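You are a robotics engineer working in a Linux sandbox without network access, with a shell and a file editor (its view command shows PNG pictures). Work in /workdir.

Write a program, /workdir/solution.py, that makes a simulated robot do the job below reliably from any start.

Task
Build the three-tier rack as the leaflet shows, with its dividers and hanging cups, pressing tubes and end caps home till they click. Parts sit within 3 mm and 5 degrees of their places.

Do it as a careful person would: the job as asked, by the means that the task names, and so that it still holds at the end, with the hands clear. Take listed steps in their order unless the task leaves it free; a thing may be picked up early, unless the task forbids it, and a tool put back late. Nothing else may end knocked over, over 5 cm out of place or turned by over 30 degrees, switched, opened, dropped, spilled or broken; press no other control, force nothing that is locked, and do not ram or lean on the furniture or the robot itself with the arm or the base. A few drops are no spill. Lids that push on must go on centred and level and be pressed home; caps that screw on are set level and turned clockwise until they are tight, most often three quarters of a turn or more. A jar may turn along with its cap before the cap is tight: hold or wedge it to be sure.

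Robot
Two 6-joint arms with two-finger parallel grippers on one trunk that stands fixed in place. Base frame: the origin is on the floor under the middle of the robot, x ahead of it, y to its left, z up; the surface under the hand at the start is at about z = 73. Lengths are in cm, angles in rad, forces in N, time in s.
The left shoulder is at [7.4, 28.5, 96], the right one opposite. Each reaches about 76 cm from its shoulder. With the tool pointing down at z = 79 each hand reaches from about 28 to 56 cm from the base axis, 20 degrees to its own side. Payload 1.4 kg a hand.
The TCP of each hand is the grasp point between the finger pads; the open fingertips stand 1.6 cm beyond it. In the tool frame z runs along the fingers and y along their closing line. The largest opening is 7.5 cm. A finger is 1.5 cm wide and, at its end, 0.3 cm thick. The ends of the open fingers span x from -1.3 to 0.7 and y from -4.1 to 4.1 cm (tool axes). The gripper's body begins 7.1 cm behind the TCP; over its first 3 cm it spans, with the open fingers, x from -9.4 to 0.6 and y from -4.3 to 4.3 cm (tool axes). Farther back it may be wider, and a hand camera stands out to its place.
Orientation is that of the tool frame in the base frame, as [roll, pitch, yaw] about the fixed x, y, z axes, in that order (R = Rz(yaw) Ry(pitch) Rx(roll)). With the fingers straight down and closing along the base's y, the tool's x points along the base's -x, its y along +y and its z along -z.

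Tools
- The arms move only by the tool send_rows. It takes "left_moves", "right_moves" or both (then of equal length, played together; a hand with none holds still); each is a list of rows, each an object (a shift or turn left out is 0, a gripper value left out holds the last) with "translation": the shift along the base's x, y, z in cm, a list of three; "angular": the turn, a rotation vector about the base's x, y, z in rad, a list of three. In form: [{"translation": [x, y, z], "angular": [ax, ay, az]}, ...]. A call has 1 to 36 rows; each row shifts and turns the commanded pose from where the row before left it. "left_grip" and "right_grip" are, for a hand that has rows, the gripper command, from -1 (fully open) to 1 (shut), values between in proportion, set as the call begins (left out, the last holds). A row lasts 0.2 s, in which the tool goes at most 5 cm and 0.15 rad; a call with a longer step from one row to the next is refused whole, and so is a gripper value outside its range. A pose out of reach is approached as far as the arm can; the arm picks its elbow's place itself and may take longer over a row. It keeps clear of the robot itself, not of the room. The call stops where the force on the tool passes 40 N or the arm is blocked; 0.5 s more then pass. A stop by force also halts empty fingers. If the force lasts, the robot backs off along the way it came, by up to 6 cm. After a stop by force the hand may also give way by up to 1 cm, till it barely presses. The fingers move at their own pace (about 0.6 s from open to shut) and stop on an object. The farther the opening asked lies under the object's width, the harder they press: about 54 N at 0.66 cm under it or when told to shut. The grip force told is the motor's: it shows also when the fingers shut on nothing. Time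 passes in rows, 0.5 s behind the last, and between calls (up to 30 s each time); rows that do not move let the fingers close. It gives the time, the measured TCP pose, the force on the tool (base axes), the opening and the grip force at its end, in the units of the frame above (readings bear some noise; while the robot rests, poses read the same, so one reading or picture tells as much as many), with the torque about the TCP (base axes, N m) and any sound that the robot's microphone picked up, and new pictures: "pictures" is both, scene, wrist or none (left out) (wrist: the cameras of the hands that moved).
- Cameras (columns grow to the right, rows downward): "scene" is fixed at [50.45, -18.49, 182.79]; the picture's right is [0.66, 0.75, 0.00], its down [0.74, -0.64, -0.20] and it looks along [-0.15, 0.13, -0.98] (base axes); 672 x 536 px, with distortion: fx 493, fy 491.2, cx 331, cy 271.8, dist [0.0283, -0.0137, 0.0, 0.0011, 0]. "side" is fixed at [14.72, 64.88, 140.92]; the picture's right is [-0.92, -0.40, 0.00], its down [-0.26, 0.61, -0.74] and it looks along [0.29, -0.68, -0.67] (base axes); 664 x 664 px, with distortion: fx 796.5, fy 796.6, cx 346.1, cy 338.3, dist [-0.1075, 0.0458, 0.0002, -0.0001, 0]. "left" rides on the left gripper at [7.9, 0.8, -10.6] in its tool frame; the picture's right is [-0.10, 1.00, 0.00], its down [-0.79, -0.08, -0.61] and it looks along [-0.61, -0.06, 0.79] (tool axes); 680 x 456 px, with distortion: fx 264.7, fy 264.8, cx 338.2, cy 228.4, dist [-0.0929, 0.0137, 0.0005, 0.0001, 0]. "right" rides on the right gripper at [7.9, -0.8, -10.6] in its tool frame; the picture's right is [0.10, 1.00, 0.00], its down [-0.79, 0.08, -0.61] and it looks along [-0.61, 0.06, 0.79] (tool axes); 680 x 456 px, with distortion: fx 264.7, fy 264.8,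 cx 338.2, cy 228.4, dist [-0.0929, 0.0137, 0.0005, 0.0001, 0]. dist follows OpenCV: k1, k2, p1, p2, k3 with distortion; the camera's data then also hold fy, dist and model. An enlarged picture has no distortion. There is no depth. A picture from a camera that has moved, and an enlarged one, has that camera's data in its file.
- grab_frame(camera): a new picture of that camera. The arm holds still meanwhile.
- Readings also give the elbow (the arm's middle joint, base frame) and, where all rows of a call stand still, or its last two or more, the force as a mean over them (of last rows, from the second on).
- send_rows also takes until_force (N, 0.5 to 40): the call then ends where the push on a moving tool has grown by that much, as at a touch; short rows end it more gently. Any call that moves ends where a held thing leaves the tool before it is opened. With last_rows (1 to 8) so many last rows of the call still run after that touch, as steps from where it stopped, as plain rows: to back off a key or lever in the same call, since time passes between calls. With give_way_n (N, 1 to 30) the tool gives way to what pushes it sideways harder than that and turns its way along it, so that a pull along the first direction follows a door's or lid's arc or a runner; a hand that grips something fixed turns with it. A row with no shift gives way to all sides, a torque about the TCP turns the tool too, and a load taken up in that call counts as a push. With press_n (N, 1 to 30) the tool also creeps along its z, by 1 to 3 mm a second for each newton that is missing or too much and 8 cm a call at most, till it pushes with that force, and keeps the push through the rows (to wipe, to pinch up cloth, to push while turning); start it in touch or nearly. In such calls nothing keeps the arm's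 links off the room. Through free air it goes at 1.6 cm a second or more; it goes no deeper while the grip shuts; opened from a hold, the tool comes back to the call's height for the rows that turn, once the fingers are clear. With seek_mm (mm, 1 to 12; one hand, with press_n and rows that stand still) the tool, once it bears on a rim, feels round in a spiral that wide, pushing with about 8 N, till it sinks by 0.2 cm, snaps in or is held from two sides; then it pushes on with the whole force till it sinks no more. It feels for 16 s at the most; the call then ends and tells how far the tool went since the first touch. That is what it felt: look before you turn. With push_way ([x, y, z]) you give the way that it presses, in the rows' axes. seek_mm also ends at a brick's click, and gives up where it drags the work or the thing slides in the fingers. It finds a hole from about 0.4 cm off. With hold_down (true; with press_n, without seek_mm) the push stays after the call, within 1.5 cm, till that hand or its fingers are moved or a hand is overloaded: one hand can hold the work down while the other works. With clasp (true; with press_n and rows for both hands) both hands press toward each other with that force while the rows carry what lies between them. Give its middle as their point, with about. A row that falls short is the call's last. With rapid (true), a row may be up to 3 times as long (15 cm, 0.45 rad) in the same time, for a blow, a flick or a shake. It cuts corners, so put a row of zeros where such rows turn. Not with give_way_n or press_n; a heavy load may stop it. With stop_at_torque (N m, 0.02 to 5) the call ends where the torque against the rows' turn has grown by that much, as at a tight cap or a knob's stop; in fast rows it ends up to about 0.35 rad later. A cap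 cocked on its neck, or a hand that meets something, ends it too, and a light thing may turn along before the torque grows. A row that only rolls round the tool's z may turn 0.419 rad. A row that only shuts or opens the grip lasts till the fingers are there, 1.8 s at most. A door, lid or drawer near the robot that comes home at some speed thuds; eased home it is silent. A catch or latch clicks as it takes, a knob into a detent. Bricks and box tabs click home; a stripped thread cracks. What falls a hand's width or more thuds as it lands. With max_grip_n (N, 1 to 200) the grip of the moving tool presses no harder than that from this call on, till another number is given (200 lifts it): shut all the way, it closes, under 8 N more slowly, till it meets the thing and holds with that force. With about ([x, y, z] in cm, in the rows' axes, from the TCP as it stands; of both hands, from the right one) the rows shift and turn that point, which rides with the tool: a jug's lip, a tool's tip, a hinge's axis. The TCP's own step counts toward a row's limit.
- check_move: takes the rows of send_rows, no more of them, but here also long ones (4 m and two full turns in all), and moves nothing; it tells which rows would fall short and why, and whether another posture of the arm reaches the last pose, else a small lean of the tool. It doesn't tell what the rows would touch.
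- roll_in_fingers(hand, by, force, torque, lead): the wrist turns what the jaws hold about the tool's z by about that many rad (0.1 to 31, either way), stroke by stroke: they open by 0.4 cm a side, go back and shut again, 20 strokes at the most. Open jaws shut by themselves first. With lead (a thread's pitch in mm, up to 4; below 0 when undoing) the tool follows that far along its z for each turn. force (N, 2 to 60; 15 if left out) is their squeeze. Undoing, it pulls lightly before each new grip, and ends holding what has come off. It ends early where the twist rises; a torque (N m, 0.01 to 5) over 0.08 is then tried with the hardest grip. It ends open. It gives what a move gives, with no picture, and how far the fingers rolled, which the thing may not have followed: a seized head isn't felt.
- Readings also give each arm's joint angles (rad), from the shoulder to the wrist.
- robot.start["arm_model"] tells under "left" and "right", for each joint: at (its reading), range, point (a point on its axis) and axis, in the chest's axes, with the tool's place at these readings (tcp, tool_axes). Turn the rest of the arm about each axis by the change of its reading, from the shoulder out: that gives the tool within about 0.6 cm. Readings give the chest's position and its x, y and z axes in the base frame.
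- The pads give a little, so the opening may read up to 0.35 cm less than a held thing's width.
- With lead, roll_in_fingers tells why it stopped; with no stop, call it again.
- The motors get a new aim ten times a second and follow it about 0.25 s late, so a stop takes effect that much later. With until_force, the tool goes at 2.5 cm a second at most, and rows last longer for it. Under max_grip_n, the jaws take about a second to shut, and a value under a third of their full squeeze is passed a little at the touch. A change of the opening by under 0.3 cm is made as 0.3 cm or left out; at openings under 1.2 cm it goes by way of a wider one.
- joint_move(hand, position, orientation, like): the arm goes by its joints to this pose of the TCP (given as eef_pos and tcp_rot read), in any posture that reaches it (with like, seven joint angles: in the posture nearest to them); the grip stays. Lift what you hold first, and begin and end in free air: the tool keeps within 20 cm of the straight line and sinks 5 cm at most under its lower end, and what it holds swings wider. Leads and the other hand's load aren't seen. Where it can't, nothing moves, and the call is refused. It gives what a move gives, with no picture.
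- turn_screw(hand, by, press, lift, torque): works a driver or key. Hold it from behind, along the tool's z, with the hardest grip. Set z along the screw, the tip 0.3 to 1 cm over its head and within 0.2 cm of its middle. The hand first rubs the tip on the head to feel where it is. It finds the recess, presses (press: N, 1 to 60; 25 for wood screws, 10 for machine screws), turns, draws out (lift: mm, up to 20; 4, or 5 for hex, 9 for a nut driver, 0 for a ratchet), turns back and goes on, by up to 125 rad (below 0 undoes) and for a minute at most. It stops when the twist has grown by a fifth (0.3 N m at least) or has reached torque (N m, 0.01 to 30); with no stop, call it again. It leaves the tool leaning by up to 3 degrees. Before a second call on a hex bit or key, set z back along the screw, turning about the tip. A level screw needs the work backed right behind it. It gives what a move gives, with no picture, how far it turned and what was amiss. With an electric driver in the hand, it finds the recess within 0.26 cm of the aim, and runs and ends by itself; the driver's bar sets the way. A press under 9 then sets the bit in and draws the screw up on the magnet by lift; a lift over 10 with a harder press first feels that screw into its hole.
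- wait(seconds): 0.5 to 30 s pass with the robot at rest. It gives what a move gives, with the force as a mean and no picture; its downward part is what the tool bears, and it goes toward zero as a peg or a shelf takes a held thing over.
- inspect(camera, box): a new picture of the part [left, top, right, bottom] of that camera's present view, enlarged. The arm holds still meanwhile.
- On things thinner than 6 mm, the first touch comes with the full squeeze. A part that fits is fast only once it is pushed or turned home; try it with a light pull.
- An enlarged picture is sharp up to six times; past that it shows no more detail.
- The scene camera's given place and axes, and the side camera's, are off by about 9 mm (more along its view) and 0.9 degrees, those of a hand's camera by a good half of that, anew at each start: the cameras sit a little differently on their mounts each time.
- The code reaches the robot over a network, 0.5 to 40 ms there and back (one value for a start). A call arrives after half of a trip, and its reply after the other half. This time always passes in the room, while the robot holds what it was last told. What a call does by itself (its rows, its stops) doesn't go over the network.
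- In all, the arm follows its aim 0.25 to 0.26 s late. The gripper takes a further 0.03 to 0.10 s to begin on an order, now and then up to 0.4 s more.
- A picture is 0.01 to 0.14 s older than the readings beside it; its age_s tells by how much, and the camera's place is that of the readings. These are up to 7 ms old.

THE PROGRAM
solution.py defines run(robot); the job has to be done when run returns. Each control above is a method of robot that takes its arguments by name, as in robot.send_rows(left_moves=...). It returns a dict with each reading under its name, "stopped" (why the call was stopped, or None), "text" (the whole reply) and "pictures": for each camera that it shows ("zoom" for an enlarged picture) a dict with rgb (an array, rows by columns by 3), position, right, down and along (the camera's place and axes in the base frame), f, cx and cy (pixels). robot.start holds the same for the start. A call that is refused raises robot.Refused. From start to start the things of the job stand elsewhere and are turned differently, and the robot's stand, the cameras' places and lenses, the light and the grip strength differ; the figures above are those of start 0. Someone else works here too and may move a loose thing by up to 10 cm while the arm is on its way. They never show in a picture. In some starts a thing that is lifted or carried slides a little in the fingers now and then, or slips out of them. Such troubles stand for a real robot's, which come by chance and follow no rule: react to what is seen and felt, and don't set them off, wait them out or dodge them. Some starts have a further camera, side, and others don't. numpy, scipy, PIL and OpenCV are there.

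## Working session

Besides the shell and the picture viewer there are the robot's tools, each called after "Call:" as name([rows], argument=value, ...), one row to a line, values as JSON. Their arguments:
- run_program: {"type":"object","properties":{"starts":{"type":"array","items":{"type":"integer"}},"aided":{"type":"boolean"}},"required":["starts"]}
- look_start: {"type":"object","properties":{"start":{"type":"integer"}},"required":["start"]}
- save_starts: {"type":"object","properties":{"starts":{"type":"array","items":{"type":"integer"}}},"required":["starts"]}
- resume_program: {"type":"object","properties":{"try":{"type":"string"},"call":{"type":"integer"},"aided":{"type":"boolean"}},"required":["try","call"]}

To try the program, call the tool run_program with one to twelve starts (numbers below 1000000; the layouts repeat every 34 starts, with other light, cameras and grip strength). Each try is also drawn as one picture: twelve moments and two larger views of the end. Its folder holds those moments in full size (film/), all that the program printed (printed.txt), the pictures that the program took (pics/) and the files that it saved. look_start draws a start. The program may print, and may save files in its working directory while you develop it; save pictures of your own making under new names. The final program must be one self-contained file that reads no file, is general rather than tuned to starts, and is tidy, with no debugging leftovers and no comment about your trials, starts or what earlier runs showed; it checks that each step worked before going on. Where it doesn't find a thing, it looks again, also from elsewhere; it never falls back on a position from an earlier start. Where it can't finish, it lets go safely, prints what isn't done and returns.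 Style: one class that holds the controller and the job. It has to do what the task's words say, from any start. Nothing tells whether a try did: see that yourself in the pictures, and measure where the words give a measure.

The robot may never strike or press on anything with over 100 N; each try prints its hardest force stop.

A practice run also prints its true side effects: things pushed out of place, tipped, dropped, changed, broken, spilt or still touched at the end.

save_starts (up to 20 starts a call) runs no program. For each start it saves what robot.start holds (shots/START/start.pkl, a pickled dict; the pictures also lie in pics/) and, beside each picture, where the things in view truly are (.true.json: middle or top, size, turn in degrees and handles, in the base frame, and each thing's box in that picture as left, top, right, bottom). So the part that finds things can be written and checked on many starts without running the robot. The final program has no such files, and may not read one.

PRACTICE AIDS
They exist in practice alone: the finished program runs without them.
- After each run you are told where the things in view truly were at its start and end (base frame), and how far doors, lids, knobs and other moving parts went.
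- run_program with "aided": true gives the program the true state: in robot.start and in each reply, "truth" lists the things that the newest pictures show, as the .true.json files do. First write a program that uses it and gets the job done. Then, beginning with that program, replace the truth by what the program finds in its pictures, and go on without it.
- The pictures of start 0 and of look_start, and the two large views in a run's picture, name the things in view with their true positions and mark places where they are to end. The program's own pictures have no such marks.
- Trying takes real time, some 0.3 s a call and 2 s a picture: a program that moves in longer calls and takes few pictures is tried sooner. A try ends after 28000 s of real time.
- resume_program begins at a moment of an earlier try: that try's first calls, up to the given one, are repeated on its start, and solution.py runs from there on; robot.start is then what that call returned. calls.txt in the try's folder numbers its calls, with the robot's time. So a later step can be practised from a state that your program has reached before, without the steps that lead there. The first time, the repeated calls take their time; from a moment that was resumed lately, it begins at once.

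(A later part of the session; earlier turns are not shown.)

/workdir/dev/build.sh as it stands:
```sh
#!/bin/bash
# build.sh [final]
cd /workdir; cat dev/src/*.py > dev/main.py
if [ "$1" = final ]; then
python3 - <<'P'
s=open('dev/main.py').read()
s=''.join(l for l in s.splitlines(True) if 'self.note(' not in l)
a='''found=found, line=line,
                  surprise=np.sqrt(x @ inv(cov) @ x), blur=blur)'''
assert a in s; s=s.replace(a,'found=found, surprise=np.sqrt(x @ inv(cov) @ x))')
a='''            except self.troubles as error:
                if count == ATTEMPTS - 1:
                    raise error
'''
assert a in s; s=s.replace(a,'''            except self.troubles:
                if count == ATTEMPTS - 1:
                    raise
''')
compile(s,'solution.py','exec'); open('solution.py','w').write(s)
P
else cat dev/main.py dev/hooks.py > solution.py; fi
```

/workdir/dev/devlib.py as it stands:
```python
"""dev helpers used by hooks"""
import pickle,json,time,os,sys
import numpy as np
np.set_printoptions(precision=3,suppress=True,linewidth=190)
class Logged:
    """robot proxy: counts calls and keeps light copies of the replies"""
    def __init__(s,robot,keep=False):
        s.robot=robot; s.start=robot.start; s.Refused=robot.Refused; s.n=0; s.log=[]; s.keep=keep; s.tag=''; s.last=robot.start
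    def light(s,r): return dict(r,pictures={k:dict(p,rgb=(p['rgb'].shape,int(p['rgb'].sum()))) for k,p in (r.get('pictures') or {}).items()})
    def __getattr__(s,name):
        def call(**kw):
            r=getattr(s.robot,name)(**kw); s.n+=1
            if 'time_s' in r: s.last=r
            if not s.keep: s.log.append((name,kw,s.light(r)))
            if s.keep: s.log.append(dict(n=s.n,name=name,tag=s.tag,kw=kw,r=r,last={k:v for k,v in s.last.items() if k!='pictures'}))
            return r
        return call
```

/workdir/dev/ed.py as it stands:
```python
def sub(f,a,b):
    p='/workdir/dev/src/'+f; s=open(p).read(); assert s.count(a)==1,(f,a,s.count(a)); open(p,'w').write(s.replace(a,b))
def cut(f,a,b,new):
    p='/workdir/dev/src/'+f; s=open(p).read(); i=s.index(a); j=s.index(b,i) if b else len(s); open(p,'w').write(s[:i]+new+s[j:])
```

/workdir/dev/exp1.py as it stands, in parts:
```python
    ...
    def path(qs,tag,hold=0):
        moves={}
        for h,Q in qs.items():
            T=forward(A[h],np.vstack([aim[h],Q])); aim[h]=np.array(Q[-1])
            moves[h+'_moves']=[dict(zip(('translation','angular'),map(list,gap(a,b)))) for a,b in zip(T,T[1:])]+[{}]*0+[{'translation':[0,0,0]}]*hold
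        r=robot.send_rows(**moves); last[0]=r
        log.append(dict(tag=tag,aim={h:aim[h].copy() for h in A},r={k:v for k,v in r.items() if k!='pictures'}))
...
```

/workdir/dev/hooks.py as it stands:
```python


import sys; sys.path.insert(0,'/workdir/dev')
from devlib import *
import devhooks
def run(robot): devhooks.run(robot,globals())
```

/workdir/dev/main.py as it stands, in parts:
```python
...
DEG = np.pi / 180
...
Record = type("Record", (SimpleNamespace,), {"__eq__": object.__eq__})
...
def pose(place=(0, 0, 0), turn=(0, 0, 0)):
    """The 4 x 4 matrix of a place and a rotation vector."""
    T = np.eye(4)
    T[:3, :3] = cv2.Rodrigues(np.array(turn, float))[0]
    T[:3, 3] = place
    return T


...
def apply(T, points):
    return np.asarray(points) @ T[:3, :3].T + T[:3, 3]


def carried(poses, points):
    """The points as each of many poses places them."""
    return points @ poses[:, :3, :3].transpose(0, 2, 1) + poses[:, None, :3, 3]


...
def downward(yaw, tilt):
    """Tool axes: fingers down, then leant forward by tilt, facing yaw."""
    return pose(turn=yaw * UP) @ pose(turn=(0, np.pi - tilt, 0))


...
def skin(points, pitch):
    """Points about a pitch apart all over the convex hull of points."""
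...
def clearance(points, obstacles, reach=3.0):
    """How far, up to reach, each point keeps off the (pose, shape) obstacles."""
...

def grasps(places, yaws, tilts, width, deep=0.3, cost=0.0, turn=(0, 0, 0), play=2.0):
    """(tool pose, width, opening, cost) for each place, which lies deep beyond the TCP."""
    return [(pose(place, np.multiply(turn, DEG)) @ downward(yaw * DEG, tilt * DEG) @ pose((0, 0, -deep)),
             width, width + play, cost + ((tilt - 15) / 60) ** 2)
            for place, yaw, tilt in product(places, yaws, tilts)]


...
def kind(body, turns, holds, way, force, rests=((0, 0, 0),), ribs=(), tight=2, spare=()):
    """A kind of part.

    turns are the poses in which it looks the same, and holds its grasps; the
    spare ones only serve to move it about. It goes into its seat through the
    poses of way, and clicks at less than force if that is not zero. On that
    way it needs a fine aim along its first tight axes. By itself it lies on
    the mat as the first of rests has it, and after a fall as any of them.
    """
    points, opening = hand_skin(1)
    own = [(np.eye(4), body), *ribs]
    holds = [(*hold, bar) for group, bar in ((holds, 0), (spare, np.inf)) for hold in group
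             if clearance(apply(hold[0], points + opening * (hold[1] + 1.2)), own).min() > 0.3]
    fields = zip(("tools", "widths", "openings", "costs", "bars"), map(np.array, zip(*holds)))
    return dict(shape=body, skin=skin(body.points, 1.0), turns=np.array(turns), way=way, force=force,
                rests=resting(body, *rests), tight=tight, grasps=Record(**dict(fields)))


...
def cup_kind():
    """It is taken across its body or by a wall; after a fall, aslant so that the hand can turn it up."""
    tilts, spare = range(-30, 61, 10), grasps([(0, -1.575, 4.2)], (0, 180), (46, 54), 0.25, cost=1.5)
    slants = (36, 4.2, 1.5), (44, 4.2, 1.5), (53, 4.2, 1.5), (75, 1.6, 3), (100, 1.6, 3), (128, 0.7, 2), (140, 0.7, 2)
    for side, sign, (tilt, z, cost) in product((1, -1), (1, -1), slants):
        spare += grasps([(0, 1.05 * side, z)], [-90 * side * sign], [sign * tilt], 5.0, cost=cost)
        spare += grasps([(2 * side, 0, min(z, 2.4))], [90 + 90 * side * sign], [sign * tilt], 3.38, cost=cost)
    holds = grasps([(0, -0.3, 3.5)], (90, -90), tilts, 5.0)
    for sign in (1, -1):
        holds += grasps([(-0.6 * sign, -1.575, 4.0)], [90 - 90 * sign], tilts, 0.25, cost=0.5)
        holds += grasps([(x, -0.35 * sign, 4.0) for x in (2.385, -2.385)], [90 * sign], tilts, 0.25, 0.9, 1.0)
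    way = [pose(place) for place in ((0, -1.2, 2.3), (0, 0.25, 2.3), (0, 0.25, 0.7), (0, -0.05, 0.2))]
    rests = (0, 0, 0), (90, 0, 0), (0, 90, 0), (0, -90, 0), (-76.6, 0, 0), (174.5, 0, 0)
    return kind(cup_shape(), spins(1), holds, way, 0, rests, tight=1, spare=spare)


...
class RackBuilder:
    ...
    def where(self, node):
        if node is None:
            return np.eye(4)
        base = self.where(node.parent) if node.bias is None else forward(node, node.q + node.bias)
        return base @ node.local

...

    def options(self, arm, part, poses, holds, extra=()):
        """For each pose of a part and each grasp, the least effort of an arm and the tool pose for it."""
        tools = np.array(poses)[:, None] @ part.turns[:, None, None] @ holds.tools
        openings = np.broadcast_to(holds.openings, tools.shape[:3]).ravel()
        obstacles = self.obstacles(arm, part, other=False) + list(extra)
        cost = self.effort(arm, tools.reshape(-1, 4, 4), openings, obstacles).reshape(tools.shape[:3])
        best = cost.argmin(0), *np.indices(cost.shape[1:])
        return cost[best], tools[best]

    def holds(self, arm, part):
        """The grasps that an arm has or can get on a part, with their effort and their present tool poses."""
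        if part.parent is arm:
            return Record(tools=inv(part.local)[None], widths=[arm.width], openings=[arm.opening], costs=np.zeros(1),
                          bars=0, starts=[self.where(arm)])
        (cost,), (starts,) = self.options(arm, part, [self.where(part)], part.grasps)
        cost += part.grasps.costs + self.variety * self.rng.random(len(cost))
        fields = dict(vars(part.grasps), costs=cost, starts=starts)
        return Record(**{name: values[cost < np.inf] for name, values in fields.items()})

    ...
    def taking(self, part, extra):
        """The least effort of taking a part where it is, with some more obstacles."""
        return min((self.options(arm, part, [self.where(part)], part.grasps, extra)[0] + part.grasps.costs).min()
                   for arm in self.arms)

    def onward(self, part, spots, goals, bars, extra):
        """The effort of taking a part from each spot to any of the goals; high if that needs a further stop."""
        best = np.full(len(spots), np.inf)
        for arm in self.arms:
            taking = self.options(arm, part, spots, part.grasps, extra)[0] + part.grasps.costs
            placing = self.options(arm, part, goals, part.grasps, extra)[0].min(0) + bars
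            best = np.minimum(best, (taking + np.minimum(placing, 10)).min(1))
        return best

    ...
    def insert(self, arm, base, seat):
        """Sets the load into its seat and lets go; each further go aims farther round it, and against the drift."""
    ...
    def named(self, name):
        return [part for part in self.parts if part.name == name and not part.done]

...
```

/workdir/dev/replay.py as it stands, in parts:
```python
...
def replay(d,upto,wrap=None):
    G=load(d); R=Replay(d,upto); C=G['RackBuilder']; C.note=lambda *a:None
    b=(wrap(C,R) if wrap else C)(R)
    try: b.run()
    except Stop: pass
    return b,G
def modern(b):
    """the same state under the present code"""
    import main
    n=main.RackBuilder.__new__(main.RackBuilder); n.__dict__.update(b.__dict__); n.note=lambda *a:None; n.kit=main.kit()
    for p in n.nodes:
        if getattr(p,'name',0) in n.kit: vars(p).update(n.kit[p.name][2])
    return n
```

View /workdir/runs/037_start261/film.png

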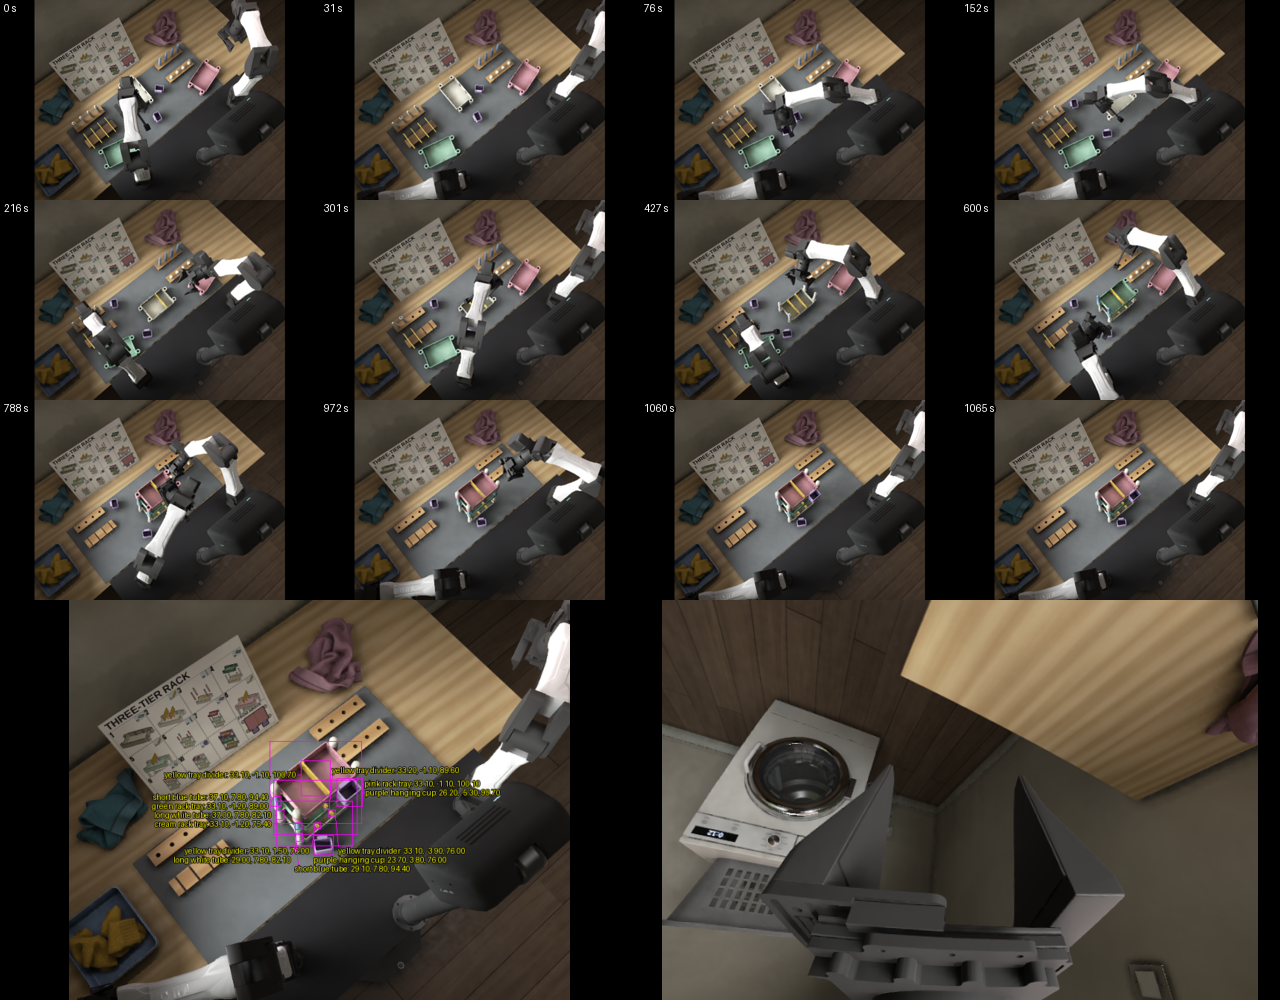

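```bash
cd /workdir && python3 - <<'E'
import sys; sys.path.insert(0,'dev')
from ed import *
sub('d_parts.py','''def grasps(places, yaws, tilts, width, deep=0.3, cost=0.0, turn=(0, 0, 0), play=2.0):
    """(tool pose, width, opening, cost) for each place, which lies deep beyond the TCP."""
    return [(pose(place, np.multiply(turn, DEG)) @ downward(yaw * DEG, tilt * DEG) @ pose((0, 0, -deep)),
             width, width + play, cost + ((tilt - 15) / 60) ** 2)
            for place, yaw, tilt in product(places, yaws, tilts)]
''','''def grasps(places, yaws, tilts, width, deep=0.3, cost=0.0, turn=(0, 0, 0), play=2.0, slew=0):
    """(open tool's pose, shut tool's pose, width, opening, cost) for each place, which lies deep beyond the TCP.

    With slew the fingers come askew by so many degrees, and turn the part into line as they shut.
    """
    def tool(place, yaw, tilt):
        return pose(place, np.multiply(turn, DEG)) @ downward(yaw * DEG, tilt * DEG) @ pose((0, 0, -deep))

    return [(tool(place, yaw + slew, tilt), tool(place, yaw, tilt), width, width + play, cost + ((tilt - 15) / 60) ** 2)
            for place, yaw, tilt in product(places, yaws, tilts)]
''')
sub('d_parts.py','''             if clearance(apply(hold[0], points + opening * (hold[1] + 1.2)), own).min() > 0.3]
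    fields = zip(("tools", "widths",''','''             if clearance(apply(hold[0], points + opening * max(hold[2] + 1.2, hold[3] - 0.8)), own).min() > 0.3]
    fields = zip(("entries", "tools", "widths",''')
sub('d_parts.py','''    holds = grasps([(0, -0.3, 3.5)], (90, -90), tilts, 5.0)
''','''    for slew in (-35, -20, 20, 35):
        spare += grasps([(0, -1.575, 4.7)], (0, 180), range(-20, 61, 20), 0.25, 0.6, 2.5, play=2.6, slew=slew)
        spare += grasps([(x, 0, 4.7) for x in (2.385, -2.385)], (90, -90), range(-20, 61, 20), 0.25, 0.9, 3, play=2.6, slew=slew)
    holds = grasps([(0, -0.3, 3.5)], (90, -90), tilts, 5.0)
''')
sub('g_job.py','''    def options(self, arm, part, poses, holds, extra=()):
        """For each pose of a part and each grasp, the least effort of an arm and the tool pose for it."""
        tools = np.array(poses)[:, None] @ part.turns[:, None, None] @ holds.tools
''','''    def options(self, arm, part, poses, holds=None, extra=()):
        """For each pose of a part and each hold, the least effort of an arm and the tool pose for it.

        Without holds, it goes through the ways of taking the part.
        """
        holds = holds or Record(tools=part.grasps.entries, openings=part.grasps.openings)
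        tools = np.array(poses)[:, None] @ part.turns[:, None, None] @ holds.tools
''')
sub('g_job.py','''self.options(arm, part, [self.where(part)], part.grasps)
''','''self.options(arm, part, [self.where(part)])
''')
sub('g_job.py','''self.options(arm, part, [self.where(part)], part.grasps, extra)[0]''','''self.options(arm, part, [self.where(part)], extra=extra)[0]''')
sub('g_job.py','''self.options(arm, part, spots, part.grasps, extra)[0]''','''self.options(arm, part, spots, extra=extra)[0]''')
E
dev/build.sh; cat > /tmp/t7.py <<'E'
import sys; sys.path.insert(0,'/workdir/dev')
from replay import *
import main as M, pickle, os, copyreg, time
b,G=replay('/workdir/runs/037_start261',738)
b=modern(b); b.variety=0.6
cup=b.named('cup')[0]; g=cup.grasps
slew=~np.isclose(g.entries,g.tools).all((1,2)); print(len(slew),slew.sum())
for i in np.flatnonzero(slew): print(np.round(g.tools[i][:3,3],1),np.round(g.entries[i][:3,2],2),end='; ')
print()
def cost(T): return np.min([b.options(a,cup,T)[0] for a in b.arms],0)+g.costs
t=time.time(); c=cost([b.where(cup)])[0]; print('now',c[~slew].min(),c[slew].min(),time.time()-t)
rng=np.random.default_rng(1); z=b.where(cup)[2,3]
others=[(b.where(p),p.shape) for p in b.parts if p is not cup]
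for x in (20,22,24,26,42,44,46,48,51):
    row=[]
    for y in (-1,4,8,12,16):
        T=np.array([M.pose((x,y,z),a*M.UP) for a in np.arange(0,2*np.pi,np.pi/8)+.1])
        T=T[M.clearance(M.carried(T,cup.skin[::3]),others).min(1)>0.8]
        if len(T)==0: row.append('   -    '); continue
        c=cost(T); row.append(f"{np.isfinite(c[:,~slew].min(1)).sum():2d}/{np.isfinite(c.min(1)).sum():2d}/{len(T):2d}")
    print(x,*row,sep='  ')
E
timeout 570 python3 /tmp/t7.py
```

```text
Traceback (most recent call last):
  File "/tmp/t7.py", line 6, in <module>
    cup=b.named('cup')[0]; g=cup.grasps
        ~~~~~~~~~~~~~~^^^
IndexError: list index out of range
```

```bash
cd /workdir && sed -i "s/^cup=b.named('cup')\[0\]; g/cup=[p for p in b.missing if p.name=='cup'][0]; b.parts.append(cup); g/" /tmp/t7.py; timeout 570 python3 /tmp/t7.py
```

```text
130 44
[ 0.2 -1.6  5.3] [-0.28  0.2  -0.94]; [-0.2 -1.6  5.3] [ 0.28 -0.2  -0.94]; [ 2.4 -0.8  5.2] [ 0.5   0.71 -0.5 ]; [-2.4 -0.3  5.5] [ 0.2   0.28 -0.94]; [ 0.2 -1.6  5.3] [-0.32  0.12 -0.94]; [-0.  -1.6  5.3] [ 0. -0. -1.]; [-0.2 -1.6  5.3] [ 0.32 -0.12 -0.94]; [-0.4 -1.6  5.2] [ 0.6  -0.22 -0.77]; [-0.5 -1.6  5. ] [ 0.81 -0.3  -0.5 ]; [-0.2 -1.6  5.3] [ 0.32 -0.12 -0.94]; [ 0.  -1.6  5.3] [-0.  0. -1.]; [ 0.2 -1.6  5.3] [-0.32  0.12 -0.94]; [ 0.4 -1.6  5.2] [-0.6   0.22 -0.77]; [ 0.5 -1.6  5. ] [-0.81  0.3  -0.5 ]; [ 2.4 -0.3  5.5] [ 0.12  0.32 -0.94]; [ 2.4 -0.6  5.4] [ 0.22  0.6  -0.77]; [ 2.4 -0.8  5.2] [ 0.3   0.81 -0.5 ]; [2.4 0.  5.6] [-0. -0. -1.]; [-2.4 -0.   5.6] [ 0.  0. -1.]; [-2.4 -0.3  5.5] [ 0.12  0.32 -0.94]; [-2.4  0.3  5.5] [-0.12 -0.32 -0.94]; [-2.4  0.6  5.4] [-0.22 -0.6  -0.77]; [ 0.2 -1.6  5.3] [-0.32 -0.12 -0.94]; [-0.  -1.6  5.3] [ 0.  0. -1.]; [-0.2 -1.6  5.3] [ 0.32  0.12 -0.94]; [-0.4 -1.6  5.2] [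 0.6   0.22 -0.77]; [-0.5 -1.6  5. ] [ 0.81  0.3  -0.5 ]; [-0.2 -1.6  5.3] [ 0.32  0.12 -0.94]; [ 0.  -1.6  5.3] [-0. -0. -1.]; [ 0.2 -1.6  5.3] [-0.32 -0.12 -0.94]; [ 0.4 -1.6  5.2] [-0.6  -0.22 -0.77]; [ 0.5 -1.6  5. ] [-0.81 -0.3  -0.5 ]; [ 2.4 -0.   5.6] [-0.  0. -1.]; [ 2.4 -0.3  5.5] [-0.12  0.32 -0.94]; [2.4 0.3 5.5] [ 0.12 -0.32 -0.94]; [2.4 0.6 5.4] [ 0.22 -0.6  -0.77]; [-2.4 -0.3  5.5] [-0.12  0.32 -0.94]; [-2.4 -0.6  5.4] [-0.22  0.6  -0.77]; [-2.4 -0.8  5.2] [-0.3   0.81 -0.5 ]; [-2.4  0.   5.6] [ 0. -0. -1.]; [ 0.2 -1.6  5.3] [-0.28 -0.2  -0.94]; [-0.2 -1.6  5.3] [ 0.28  0.2  -0.94]; [ 2.4 -0.3  5.5] [-0.2   0.28 -0.94]; [-2.4 -0.8  5.2] [-0.5   0.71 -0.5 ]; 
now inf 3.812556461400645 0.03711199760437012
20   1/ 5/16   2/ 3/16   5/11/16  10/15/16  11/16/16
22   0/ 3/16   1/ 3/16   4/ 9/16   7/16/16  11/16/16
24   1/ 3/16   3/ 8/16   6/12/16  12/16/16  14/16/16
26     -         -         -      14/16/16  16/16/16
42   0/ 0/ 1   0/ 0/ 1   0/ 1/ 1  16/16/16  16/16/16
44   9/12/16   7/ 9/16  12/16/16  15/16/16  16/16/16
46  11/16/16  11/16/16  13/16/16  16/16/16  16/16/16
48  12/16/16  12/16/16  16/16/16  16/16/16  16/16/16
51  11/16/16  14/16/16  16/16/16  16/16/16  16/16/16
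```

```bash
cd /workdir && python3 - <<'E'
import sys; sys.path.insert(0,'dev')
from ed import *
sub('d_parts.py','''    for slew in (-35, -20, 20, 35):
        spare += grasps([(0, -1.575, 4.7)], (0, 180), range(-20, 61, 20), 0.25, 0.6, 2.5, play=2.6, slew=slew)
        spare += grasps([(x, 0, 4.7) for x in (2.385, -2.385)], (90, -90), range(-20, 61, 20), 0.25, 0.9, 3, play=2.6, slew=slew)
''','''    for slew, x in product((-45, -30, -15, 15, 30, 45), (-0.5, 0.5)):
        spare += grasps([(x, -1.575, 4.3)], (0, 180), (-20, 5, 30, 45, 60), 0.25, 0.7, 2.5, play=3.2, slew=slew)
''')
E
dev/build.sh; sed -i 's/^for i in np.flatnonzero(slew).*/print(sorted({(round(np.degrees(np.arctan2(*e[1::-1,1]))),round(np.degrees(np.arcsin(e[2,0])))) for e in g.entries[slew]}))/' /tmp/t7.py; timeout 570 python3 /tmp/t7.py
```

```text
134 48
[(-120, -45), (-120, -30), (-120, -5), (-120, 20), (-105, -45), (-105, -30), (-105, -5), (-105, 20), (-75, -60), (-75, -45), (-75, -30), (-75, -5), (-75, 20), (-60, -45), (-60, -30), (-60, -5), (-60, 20), (60, -45), (60, -30), (60, -5), (60, 20), (75, -60), (75, -45), (75, -30), (75, -5), (75, 20), (105, -45), (105, -30), (105, -5), (105, 20), (120, -45), (120, -30), (120, -5), (120, 20)]

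now inf 4.233619555256299 0.03693842887878418
20   1/ 3/16   2/ 4/16   5/ 7/16  10/15/16  11/16/16
22   0/ 2/16   1/ 3/16   4/ 8/16   7/15/16  11/16/16
24   1/ 1/16   3/ 5/16   6/ 8/16  12/16/16  14/16/16
26     -         -         -      14/16/16  16/16/16
42   0/ 0/ 1   0/ 0/ 1   0/ 0/ 1  16/16/16  16/16/16
44   9/11/16   7/ 9/16  12/15/16  15/16/16  16/16/16
46  11/16/16  11/16/16  13/16/16  16/16/16  16/16/16
48  12/16/16  12/15/16  16/16/16  16/16/16  16/16/16
51  11/15/16  14/16/16  16/16/16  16/16/16  16/16/16
```

```bash
cd /workdir; ls; cat dev/mode.txt; diff -r dev/src bak/src_036
```

```text
bak
dev
pics
runs
shots
solution.py
start0
run
diff -r dev/src/d_parts.py bak/src_036/d_parts.py
9,17c9,12
< def grasps(places, yaws, tilts, width, deep=0.3, cost=0.0, turn=(0, 0, 0), play=2.0, slew=0):
<     """(open tool's pose, shut tool's pose, width, opening, cost) for each place, which lies deep beyond the TCP.
< 
<     With slew the fingers come askew by so many degrees, and turn the part into line as they shut.
<     """
<     def tool(place, yaw, tilt):
<         return pose(place, np.multiply(turn, DEG)) @ downward(yaw * DEG, tilt * DEG) @ pose((0, 0, -deep))
< 
<     return [(tool(place, yaw + slew, tilt), tool(place, yaw, tilt), width, width + play, cost + ((tilt - 15) / 60) ** 2)
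---
> def grasps(places, yaws, tilts, width, deep=0.3, cost=0.0, turn=(0, 0, 0), play=2.0):
>     """(tool pose, width, opening, cost) for each place, which lies deep beyond the TCP."""
>     return [(pose(place, np.multiply(turn, DEG)) @ downward(yaw * DEG, tilt * DEG) @ pose((0, 0, -deep)),
>              width, width + play, cost + ((tilt - 15) / 60) ** 2)
39,40c34,35
<              if clearance(apply(hold[0], points + opening * max(hold[2] + 1.2, hold[3] - 0.8)), own).min() > 0.3]
<     fields = zip(("entries", "tools", "widths", "openings", "costs", "bars"), map(np.array, zip(*holds)))
---
>              if clearance(apply(hold[0], points + opening * (hold[1] + 1.2)), own).min() > 0.3]
>     fields = zip(("tools", "widths", "openings", "costs", "bars"), map(np.array, zip(*holds)))
99,100d93
<     for slew, x in product((-45, -30, -15, 15, 30, 45), (-0.5, 0.5)):
<         spare += grasps([(x, -1.575, 4.3)], (0, 180), (-20, 5, 30, 45, 60), 0.25, 0.7, 2.5, play=3.2, slew=slew)
diff -r dev/src/g_job.py bak/src_036/g_job.py
19,24c19,20
<     def options(self, arm, part, poses, holds=None, extra=()):
<         """For each pose of a part and each hold, the least effort of an arm and the tool pose for it.
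< 
<         Without holds, it goes through the ways of taking the part.
<         """
<         holds = holds or Record(tools=part.grasps.entries, openings=part.grasps.openings)
---
>     def options(self, arm, part, poses, holds, extra=()):
>         """For each pose of a part and each grasp, the least effort of an arm and the tool pose for it."""
37c33
<         (cost,), (starts,) = self.options(arm, part, [self.where(part)])
---
>         (cost,), (starts,) = self.options(arm, part, [self.where(part)], part.grasps)
60c56
<         return min((self.options(arm, part, [self.where(part)], extra=extra)[0] + part.grasps.costs).min()
---
>         return min((self.options(arm, part, [self.where(part)], part.grasps, extra)[0] + part.grasps.costs).min()
67c63
<             taking = self.options(arm, part, spots, extra=extra)[0] + part.grasps.costs
---
>             taking = self.options(arm, part, spots, part.grasps, extra)[0] + part.grasps.costs
```

```bash
cd /workdir; cat dev/build.sh; cat dev/devhooks.py; cat /tmp/t7.py
```

```text
#!/bin/bash
# build.sh [final]
cd /workdir; cat dev/src/*.py > dev/main.py
if [ "$1" = final ]; then
python3 - <<'P'
s=open('dev/main.py').read()
s=''.join(l for l in s.splitlines(True) if 'self.note(' not in l)
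a='''found=found, line=line,
                  surprise=np.sqrt(x @ inv(cov) @ x), blur=blur)'''
assert a in s; s=s.replace(a,'found=found, surprise=np.sqrt(x @ inv(cov) @ x))')
a='''            except self.troubles as error:
                if count == ATTEMPTS - 1:
                    raise error
'''
assert a in s; s=s.replace(a,'''            except self.troubles:
                if count == ATTEMPTS - 1:
                    raise
''')
compile(s,'solution.py','exec'); open('solution.py','w').write(s)
P
else cat dev/main.py dev/hooks.py > solution.py; fi
"""dev: logging subclass and truth-based start"""
import os,json,time,pickle,traceback,numpy as np,cv2
from devlib import Logged
def run(robot,G):
    globals().update({k:v for k,v in G.items() if not k.startswith('__') and k!='run'})
    R=Logged(robot); out=open('log.txt','w',buffering=1); FAKE=type(robot).__name__=='Fake'; os.makedirs('ov',exist_ok=True)
    def L(*a): print('%4d %5.0f'%(R.n,R.last['time_s']),*[np.round(x,3) if isinstance(x,(float,np.ndarray)) else x for x in a],file=out)
    class Dev(RackBuilder):
        def note(s,*a): L(*a)
        def fit(s,view,part,*a,**k):
            f=super().fit(view,part,*a,**k)
            if f is None: L('   fit',view.eye.name,part.name,None); return f
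            x=twist(inv(s.relative(part,view.eye)[0])@f.T)
            L('   fit'+'W'*bool(a),view.eye.name,part.name,'n',len(f.found),'q %.2f s %.1f blur %.1f'%(f.quality,f.surprise,f.blur),x)
            if not hasattr(view,'ov'): view.ov=(255*(view.rgb[...,::-1]/255.)**.75).astype(np.uint8)
            for p,ok in zip(project(view,apply(f.T,f.line.points)),f.found): cv2.circle(view.ov,tuple(np.round(p*8).astype(int)),6,(0,255,0) if ok else (0,0,255),-1,cv2.LINE_AA,3)
            cv2.imwrite('ov/%04d.jpg'%R.n,view.ov,[1,80]); return f
        def look(s,eye,*parts,**k):
            return [True]*len(parts) if FAKE else super().look(eye,*parts,**k)
        def glide(s,arm,*p,**k):
            m=super().glide(arm,*p,**k); L('  glide',arm.name,'miss',m,'F',np.round(s.reading[arm.name+'_wrist_force']),'dq',np.round(1e3*(arm.aim-arm.q))); return m
        def push(s,arm,T,point,force):
            super().push(arm,T,point,force); r=s.reading
            L('  push',norm(force),'at',gap(T,s.where(arm))[0],'z',s.where(arm)[2,3],'F',np.round(r[arm.name+'_wrist_force']),{k:r[k] for k in r if k not in robot.start and 'mean' not in k and 'allow' not in k})
        def grip(s,arm,w):
            super().grip(arm,w)
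            if FAKE and w==0: robot.w[arm.name]=arm.width=s.want
            L('  grip',arm.name,w,'->',arm.width,s.reading[arm.name+'_gripper_force'])
        def pick(s,m):
            T=s.where(m.part)@m.start; s.want=m.width; L('PICK',m.part.name,m.arm.name,T[:3,3],'z',T[:3,2],'strain',float(strain(m.arm,inverse(m.arm,T))),'cost',m.cost,'w',m.width,'to',twist(m.goal)); super().pick(m)
        def insert(s,arm,base,seat):
            T=s.where(base)@seat@inv(arm.load.local); L('INSERT',arm.load.name,arm.name,T[:3,3],'z',T[:3,2],'strain',float(strain(arm,inverse(arm,T)))); super().insert(arm,base,seat)
        def send(s,arm,*a,**k):
            try: super().send(arm,*a,**k)
            finally:
                t=s.reading['text']
                for l in t.split('\n'):
                    if l and l.split(':')[0] not in robot.start and 'mean' not in l and 'allow' not in l.split(':')[0]: L('  TEXT',l[:200])
        def route(s,arm,goal):
            r=super().route(arm,goal)
            if r is None:
                ends=np.array([arm.q+arm.bias,goal]); ob=s.obstacles(arm); names=[p.name for p in s.parts+[s.table] if p.parent is not arm]+['trunk']+['fence']*len(s.fences)+['arm']*4
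                rs=np.array([s.room(arm,ends,s.bulk(arm),[o]) for o in ob]); L('  NOROUTE',arm.name,[(names[i],round(float(rs[i,k]),2)) for k,i in enumerate(rs.argmin(0))],ends[0].round(1),ends[1].round(1),strain(arm,ends))
            return r
        def shows_seated(s,*a): return FAKE or super().shows_seated(*a)
        def go_home(s,*a):
            r=super().go_home(*a); s.clicked|=FAKE; return True if FAKE else r
        def survey(s):
            if not FAKE:
                super().survey(); L('SURVEY missing',[p.name for p in s.missing]); pickle.dump([(p.name,s.where(p),p.parent and p.parent.name) for p in s.parts+[s.table]],open('survey.pkl','wb')); return
            n=int(os.getcwd().split('start')[-1].split('_')[0]); rng=np.random.default_rng(n); n%=34
            for a in s.arms[::-1]: s.park(a)
            things=json.load(open(f'/workdir/shots/{n}/pics/000_scene.true.json'))['things']
            w=np.array([t['centre'] for t in things if 'white' in t['name']]); yaw=[t['yaw'] for t in things if 'white' in t['name']][0]
            W=pose((*w.mean(0)[:2],TABLE),(np.radians(yaw+90))*UP); s.put(s.table,None,W@pose((-14,-28,0)),np.zeros(6))
            s.fences=[fence(pose((MAT[0]+.5,0,0),(0,30*DEG,0)),(0,-70,0),(20,70,31)),fence(np.eye(4),(-16,MAT[1]+4,0),(34,90,10))]
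            def new(name,parent,T):
                p=[p for p in s.missing if p.name==name][0]; s.put(p,parent,inv(s.where(parent))@T,IN_HOLDER); s.found(p,s.scene); return p
            for t in things:
                k=t['name'].split(); name=k[0]+' tray' if k[1]=='rack' else 'cup' if k[-1]=='cup' else None
                if name: new(name,s.table,pose((*t['centre'][:2],TABLE),np.radians(t['yaw'])*UP)@pose(-s.kit[name][2]['shape'].centre*(1,1,0)))
            for name,h,off in (('divider','divider holder',(-10.5,0,0)),('white tube','holder',(0,0,0)),('blue tube','holder',(0,-58,0)),('cap','holder',(-10.5,-58,0))):
                H=new(h,s.table,W@pose(off))
                for k,slot in enumerate(H.slots):
                    while name=='cap' and k in(0,3):
                        T=s.where(H)@pose((rng.uniform(-5,5),np.sign(k-1)*rng.uniform(9,14),0),rng.uniform(0,7)*UP)@s.kit[name][2]['rests'][0]
                        if clearance(apply(T,s.kit[name][2]['skin']),[(s.where(p),p.shape) for p in s.parts]).min()>.15: new(name,s.table,T); L('lying',twist(inv(s.where(H))@T)); break
                    else: new(name,H,s.where(H)@slot)
    MODE=open('/workdir/dev/mode.txt').read().split()
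    class Drop(Dev):
        def build(s):
            s.attempt(s.survey); rng=np.random.default_rng(int(os.getcwd().split('start')[-1].split('_')[0]))
            def state(p): return int(np.argmax([r[2,:3]@s.where(p)[2,:3] for r in p.rests]))
            def drop(p):
                m=s.stopover(p); s.pick(m); a=m.arm
                mid=s.where(s.table)[:3,3]; spots,c=s.spots(p,p.rests[0],()); c=c+norm((spots[:,:3,3]-mid)*(1,.2,0),axis=1)/6; goal=shifted(m.goal,(spots[c.argmin()]-m.goal)[:3,3]+rng.uniform(12,22)*UP)
                for _ in range(30):
                    T=goal@pose(turn=rng.normal(size=3)*.4)@inv(p.local)
                    if strain(a,inverse(a,T))<.8 and s.drive(a,inverse(a,T)): break
                a.load=None; s.lose(p); s.grip(a,OPEN); R.wait(seconds=2); L('DROPPED',s.where(p)[:3,3])
            def right(p):
                if p in s.missing: raise RuntimeError('missing')
                L('STATE',state(p),s.where(p)[:3,3])
                for _ in range(4):
                    s.shift(s.stopover(p,pose((28,0,97),-np.pi/2*UP)))
                    if state(p)==0: L('RIGHTED'); return
                raise RuntimeError('not upright')
            cups=s.named(' '.join(MODE[1:]))
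            for p in cups+cups[:1]:
                s.attempt(drop,p); s.attempt(right,p)
    class Early(Dev):
        def build(s):
            s.attempt(s.survey); s.attempt(s.count_parts)
            if len(MODE)>1: s.attempt(s.lay_base); s.attempt(s.clear_site,s.where(s.base))
            L('EARLY done',[p.name for p in s.missing])
            print('EST',*[f"{p.name.split()[0] if p.name!='holder' else 'H-'+p.carries[0][:1]}{len(s.family(p))-1 or ''} {s.where(p)[0,3]:.0f},{s.where(p)[1,3]:.0f};" for p in s.parts if p.parent is s.table],[p.name for p in s.missing])
    try: dict(drop=Drop,early=Early,run=Dev)[MODE[0]](R).run()
    except Exception as e:
        L(traceback.format_exc()); print('ERR',str(e)[:100])
    L('cpu',time.process_time())
    if not FAKE: pickle.dump((R.light(robot.start),R.log),open('replies.pkl','wb'))
import sys; sys.path.insert(0,'/workdir/dev')
from replay import *
import main as M, pickle, os, copyreg, time
b,G=replay('/workdir/runs/037_start261',738)
b=modern(b); b.variety=0.6
cup=[p for p in b.missing if p.name=='cup'][0]; b.parts.append(cup); g=cup.grasps
slew=~np.isclose(g.entries,g.tools).all((1,2)); print(len(slew),slew.sum())
print(sorted({(round(np.degrees(np.arctan2(*e[1::-1,1]))),round(np.degrees(np.arcsin(e[2,0])))) for e in g.entries[slew]}))
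print()
def cost(T): return np.min([b.options(a,cup,T)[0] for a in b.arms],0)+g.costs
t=time.time(); c=cost([b.where(cup)])[0]; print('now',c[~slew].min(),c[slew].min(),time.time()-t)
rng=np.random.default_rng(1); z=b.where(cup)[2,3]
others=[(b.where(p),p.shape) for p in b.parts if p is not cup]
for x in (20,22,24,26,42,44,46,48,51):
    row=[]
    for y in (-1,4,8,12,16):
        T=np.array([M.pose((x,y,z),a*M.UP) for a in np.arange(0,2*np.pi,np.pi/8)+.1])
        T=T[M.clearance(M.carried(T,cup.skin[::3]),others).min(1)>0.8]
        if len(T)==0: row.append('   -    '); continue
        c=cost(T); row.append(f"{np.isfinite(c[:,~slew].min(1)).sum():2d}/{np.isfinite(c.min(1)).sum():2d}/{len(T):2d}")
    print(x,*row,sep='  ')
```

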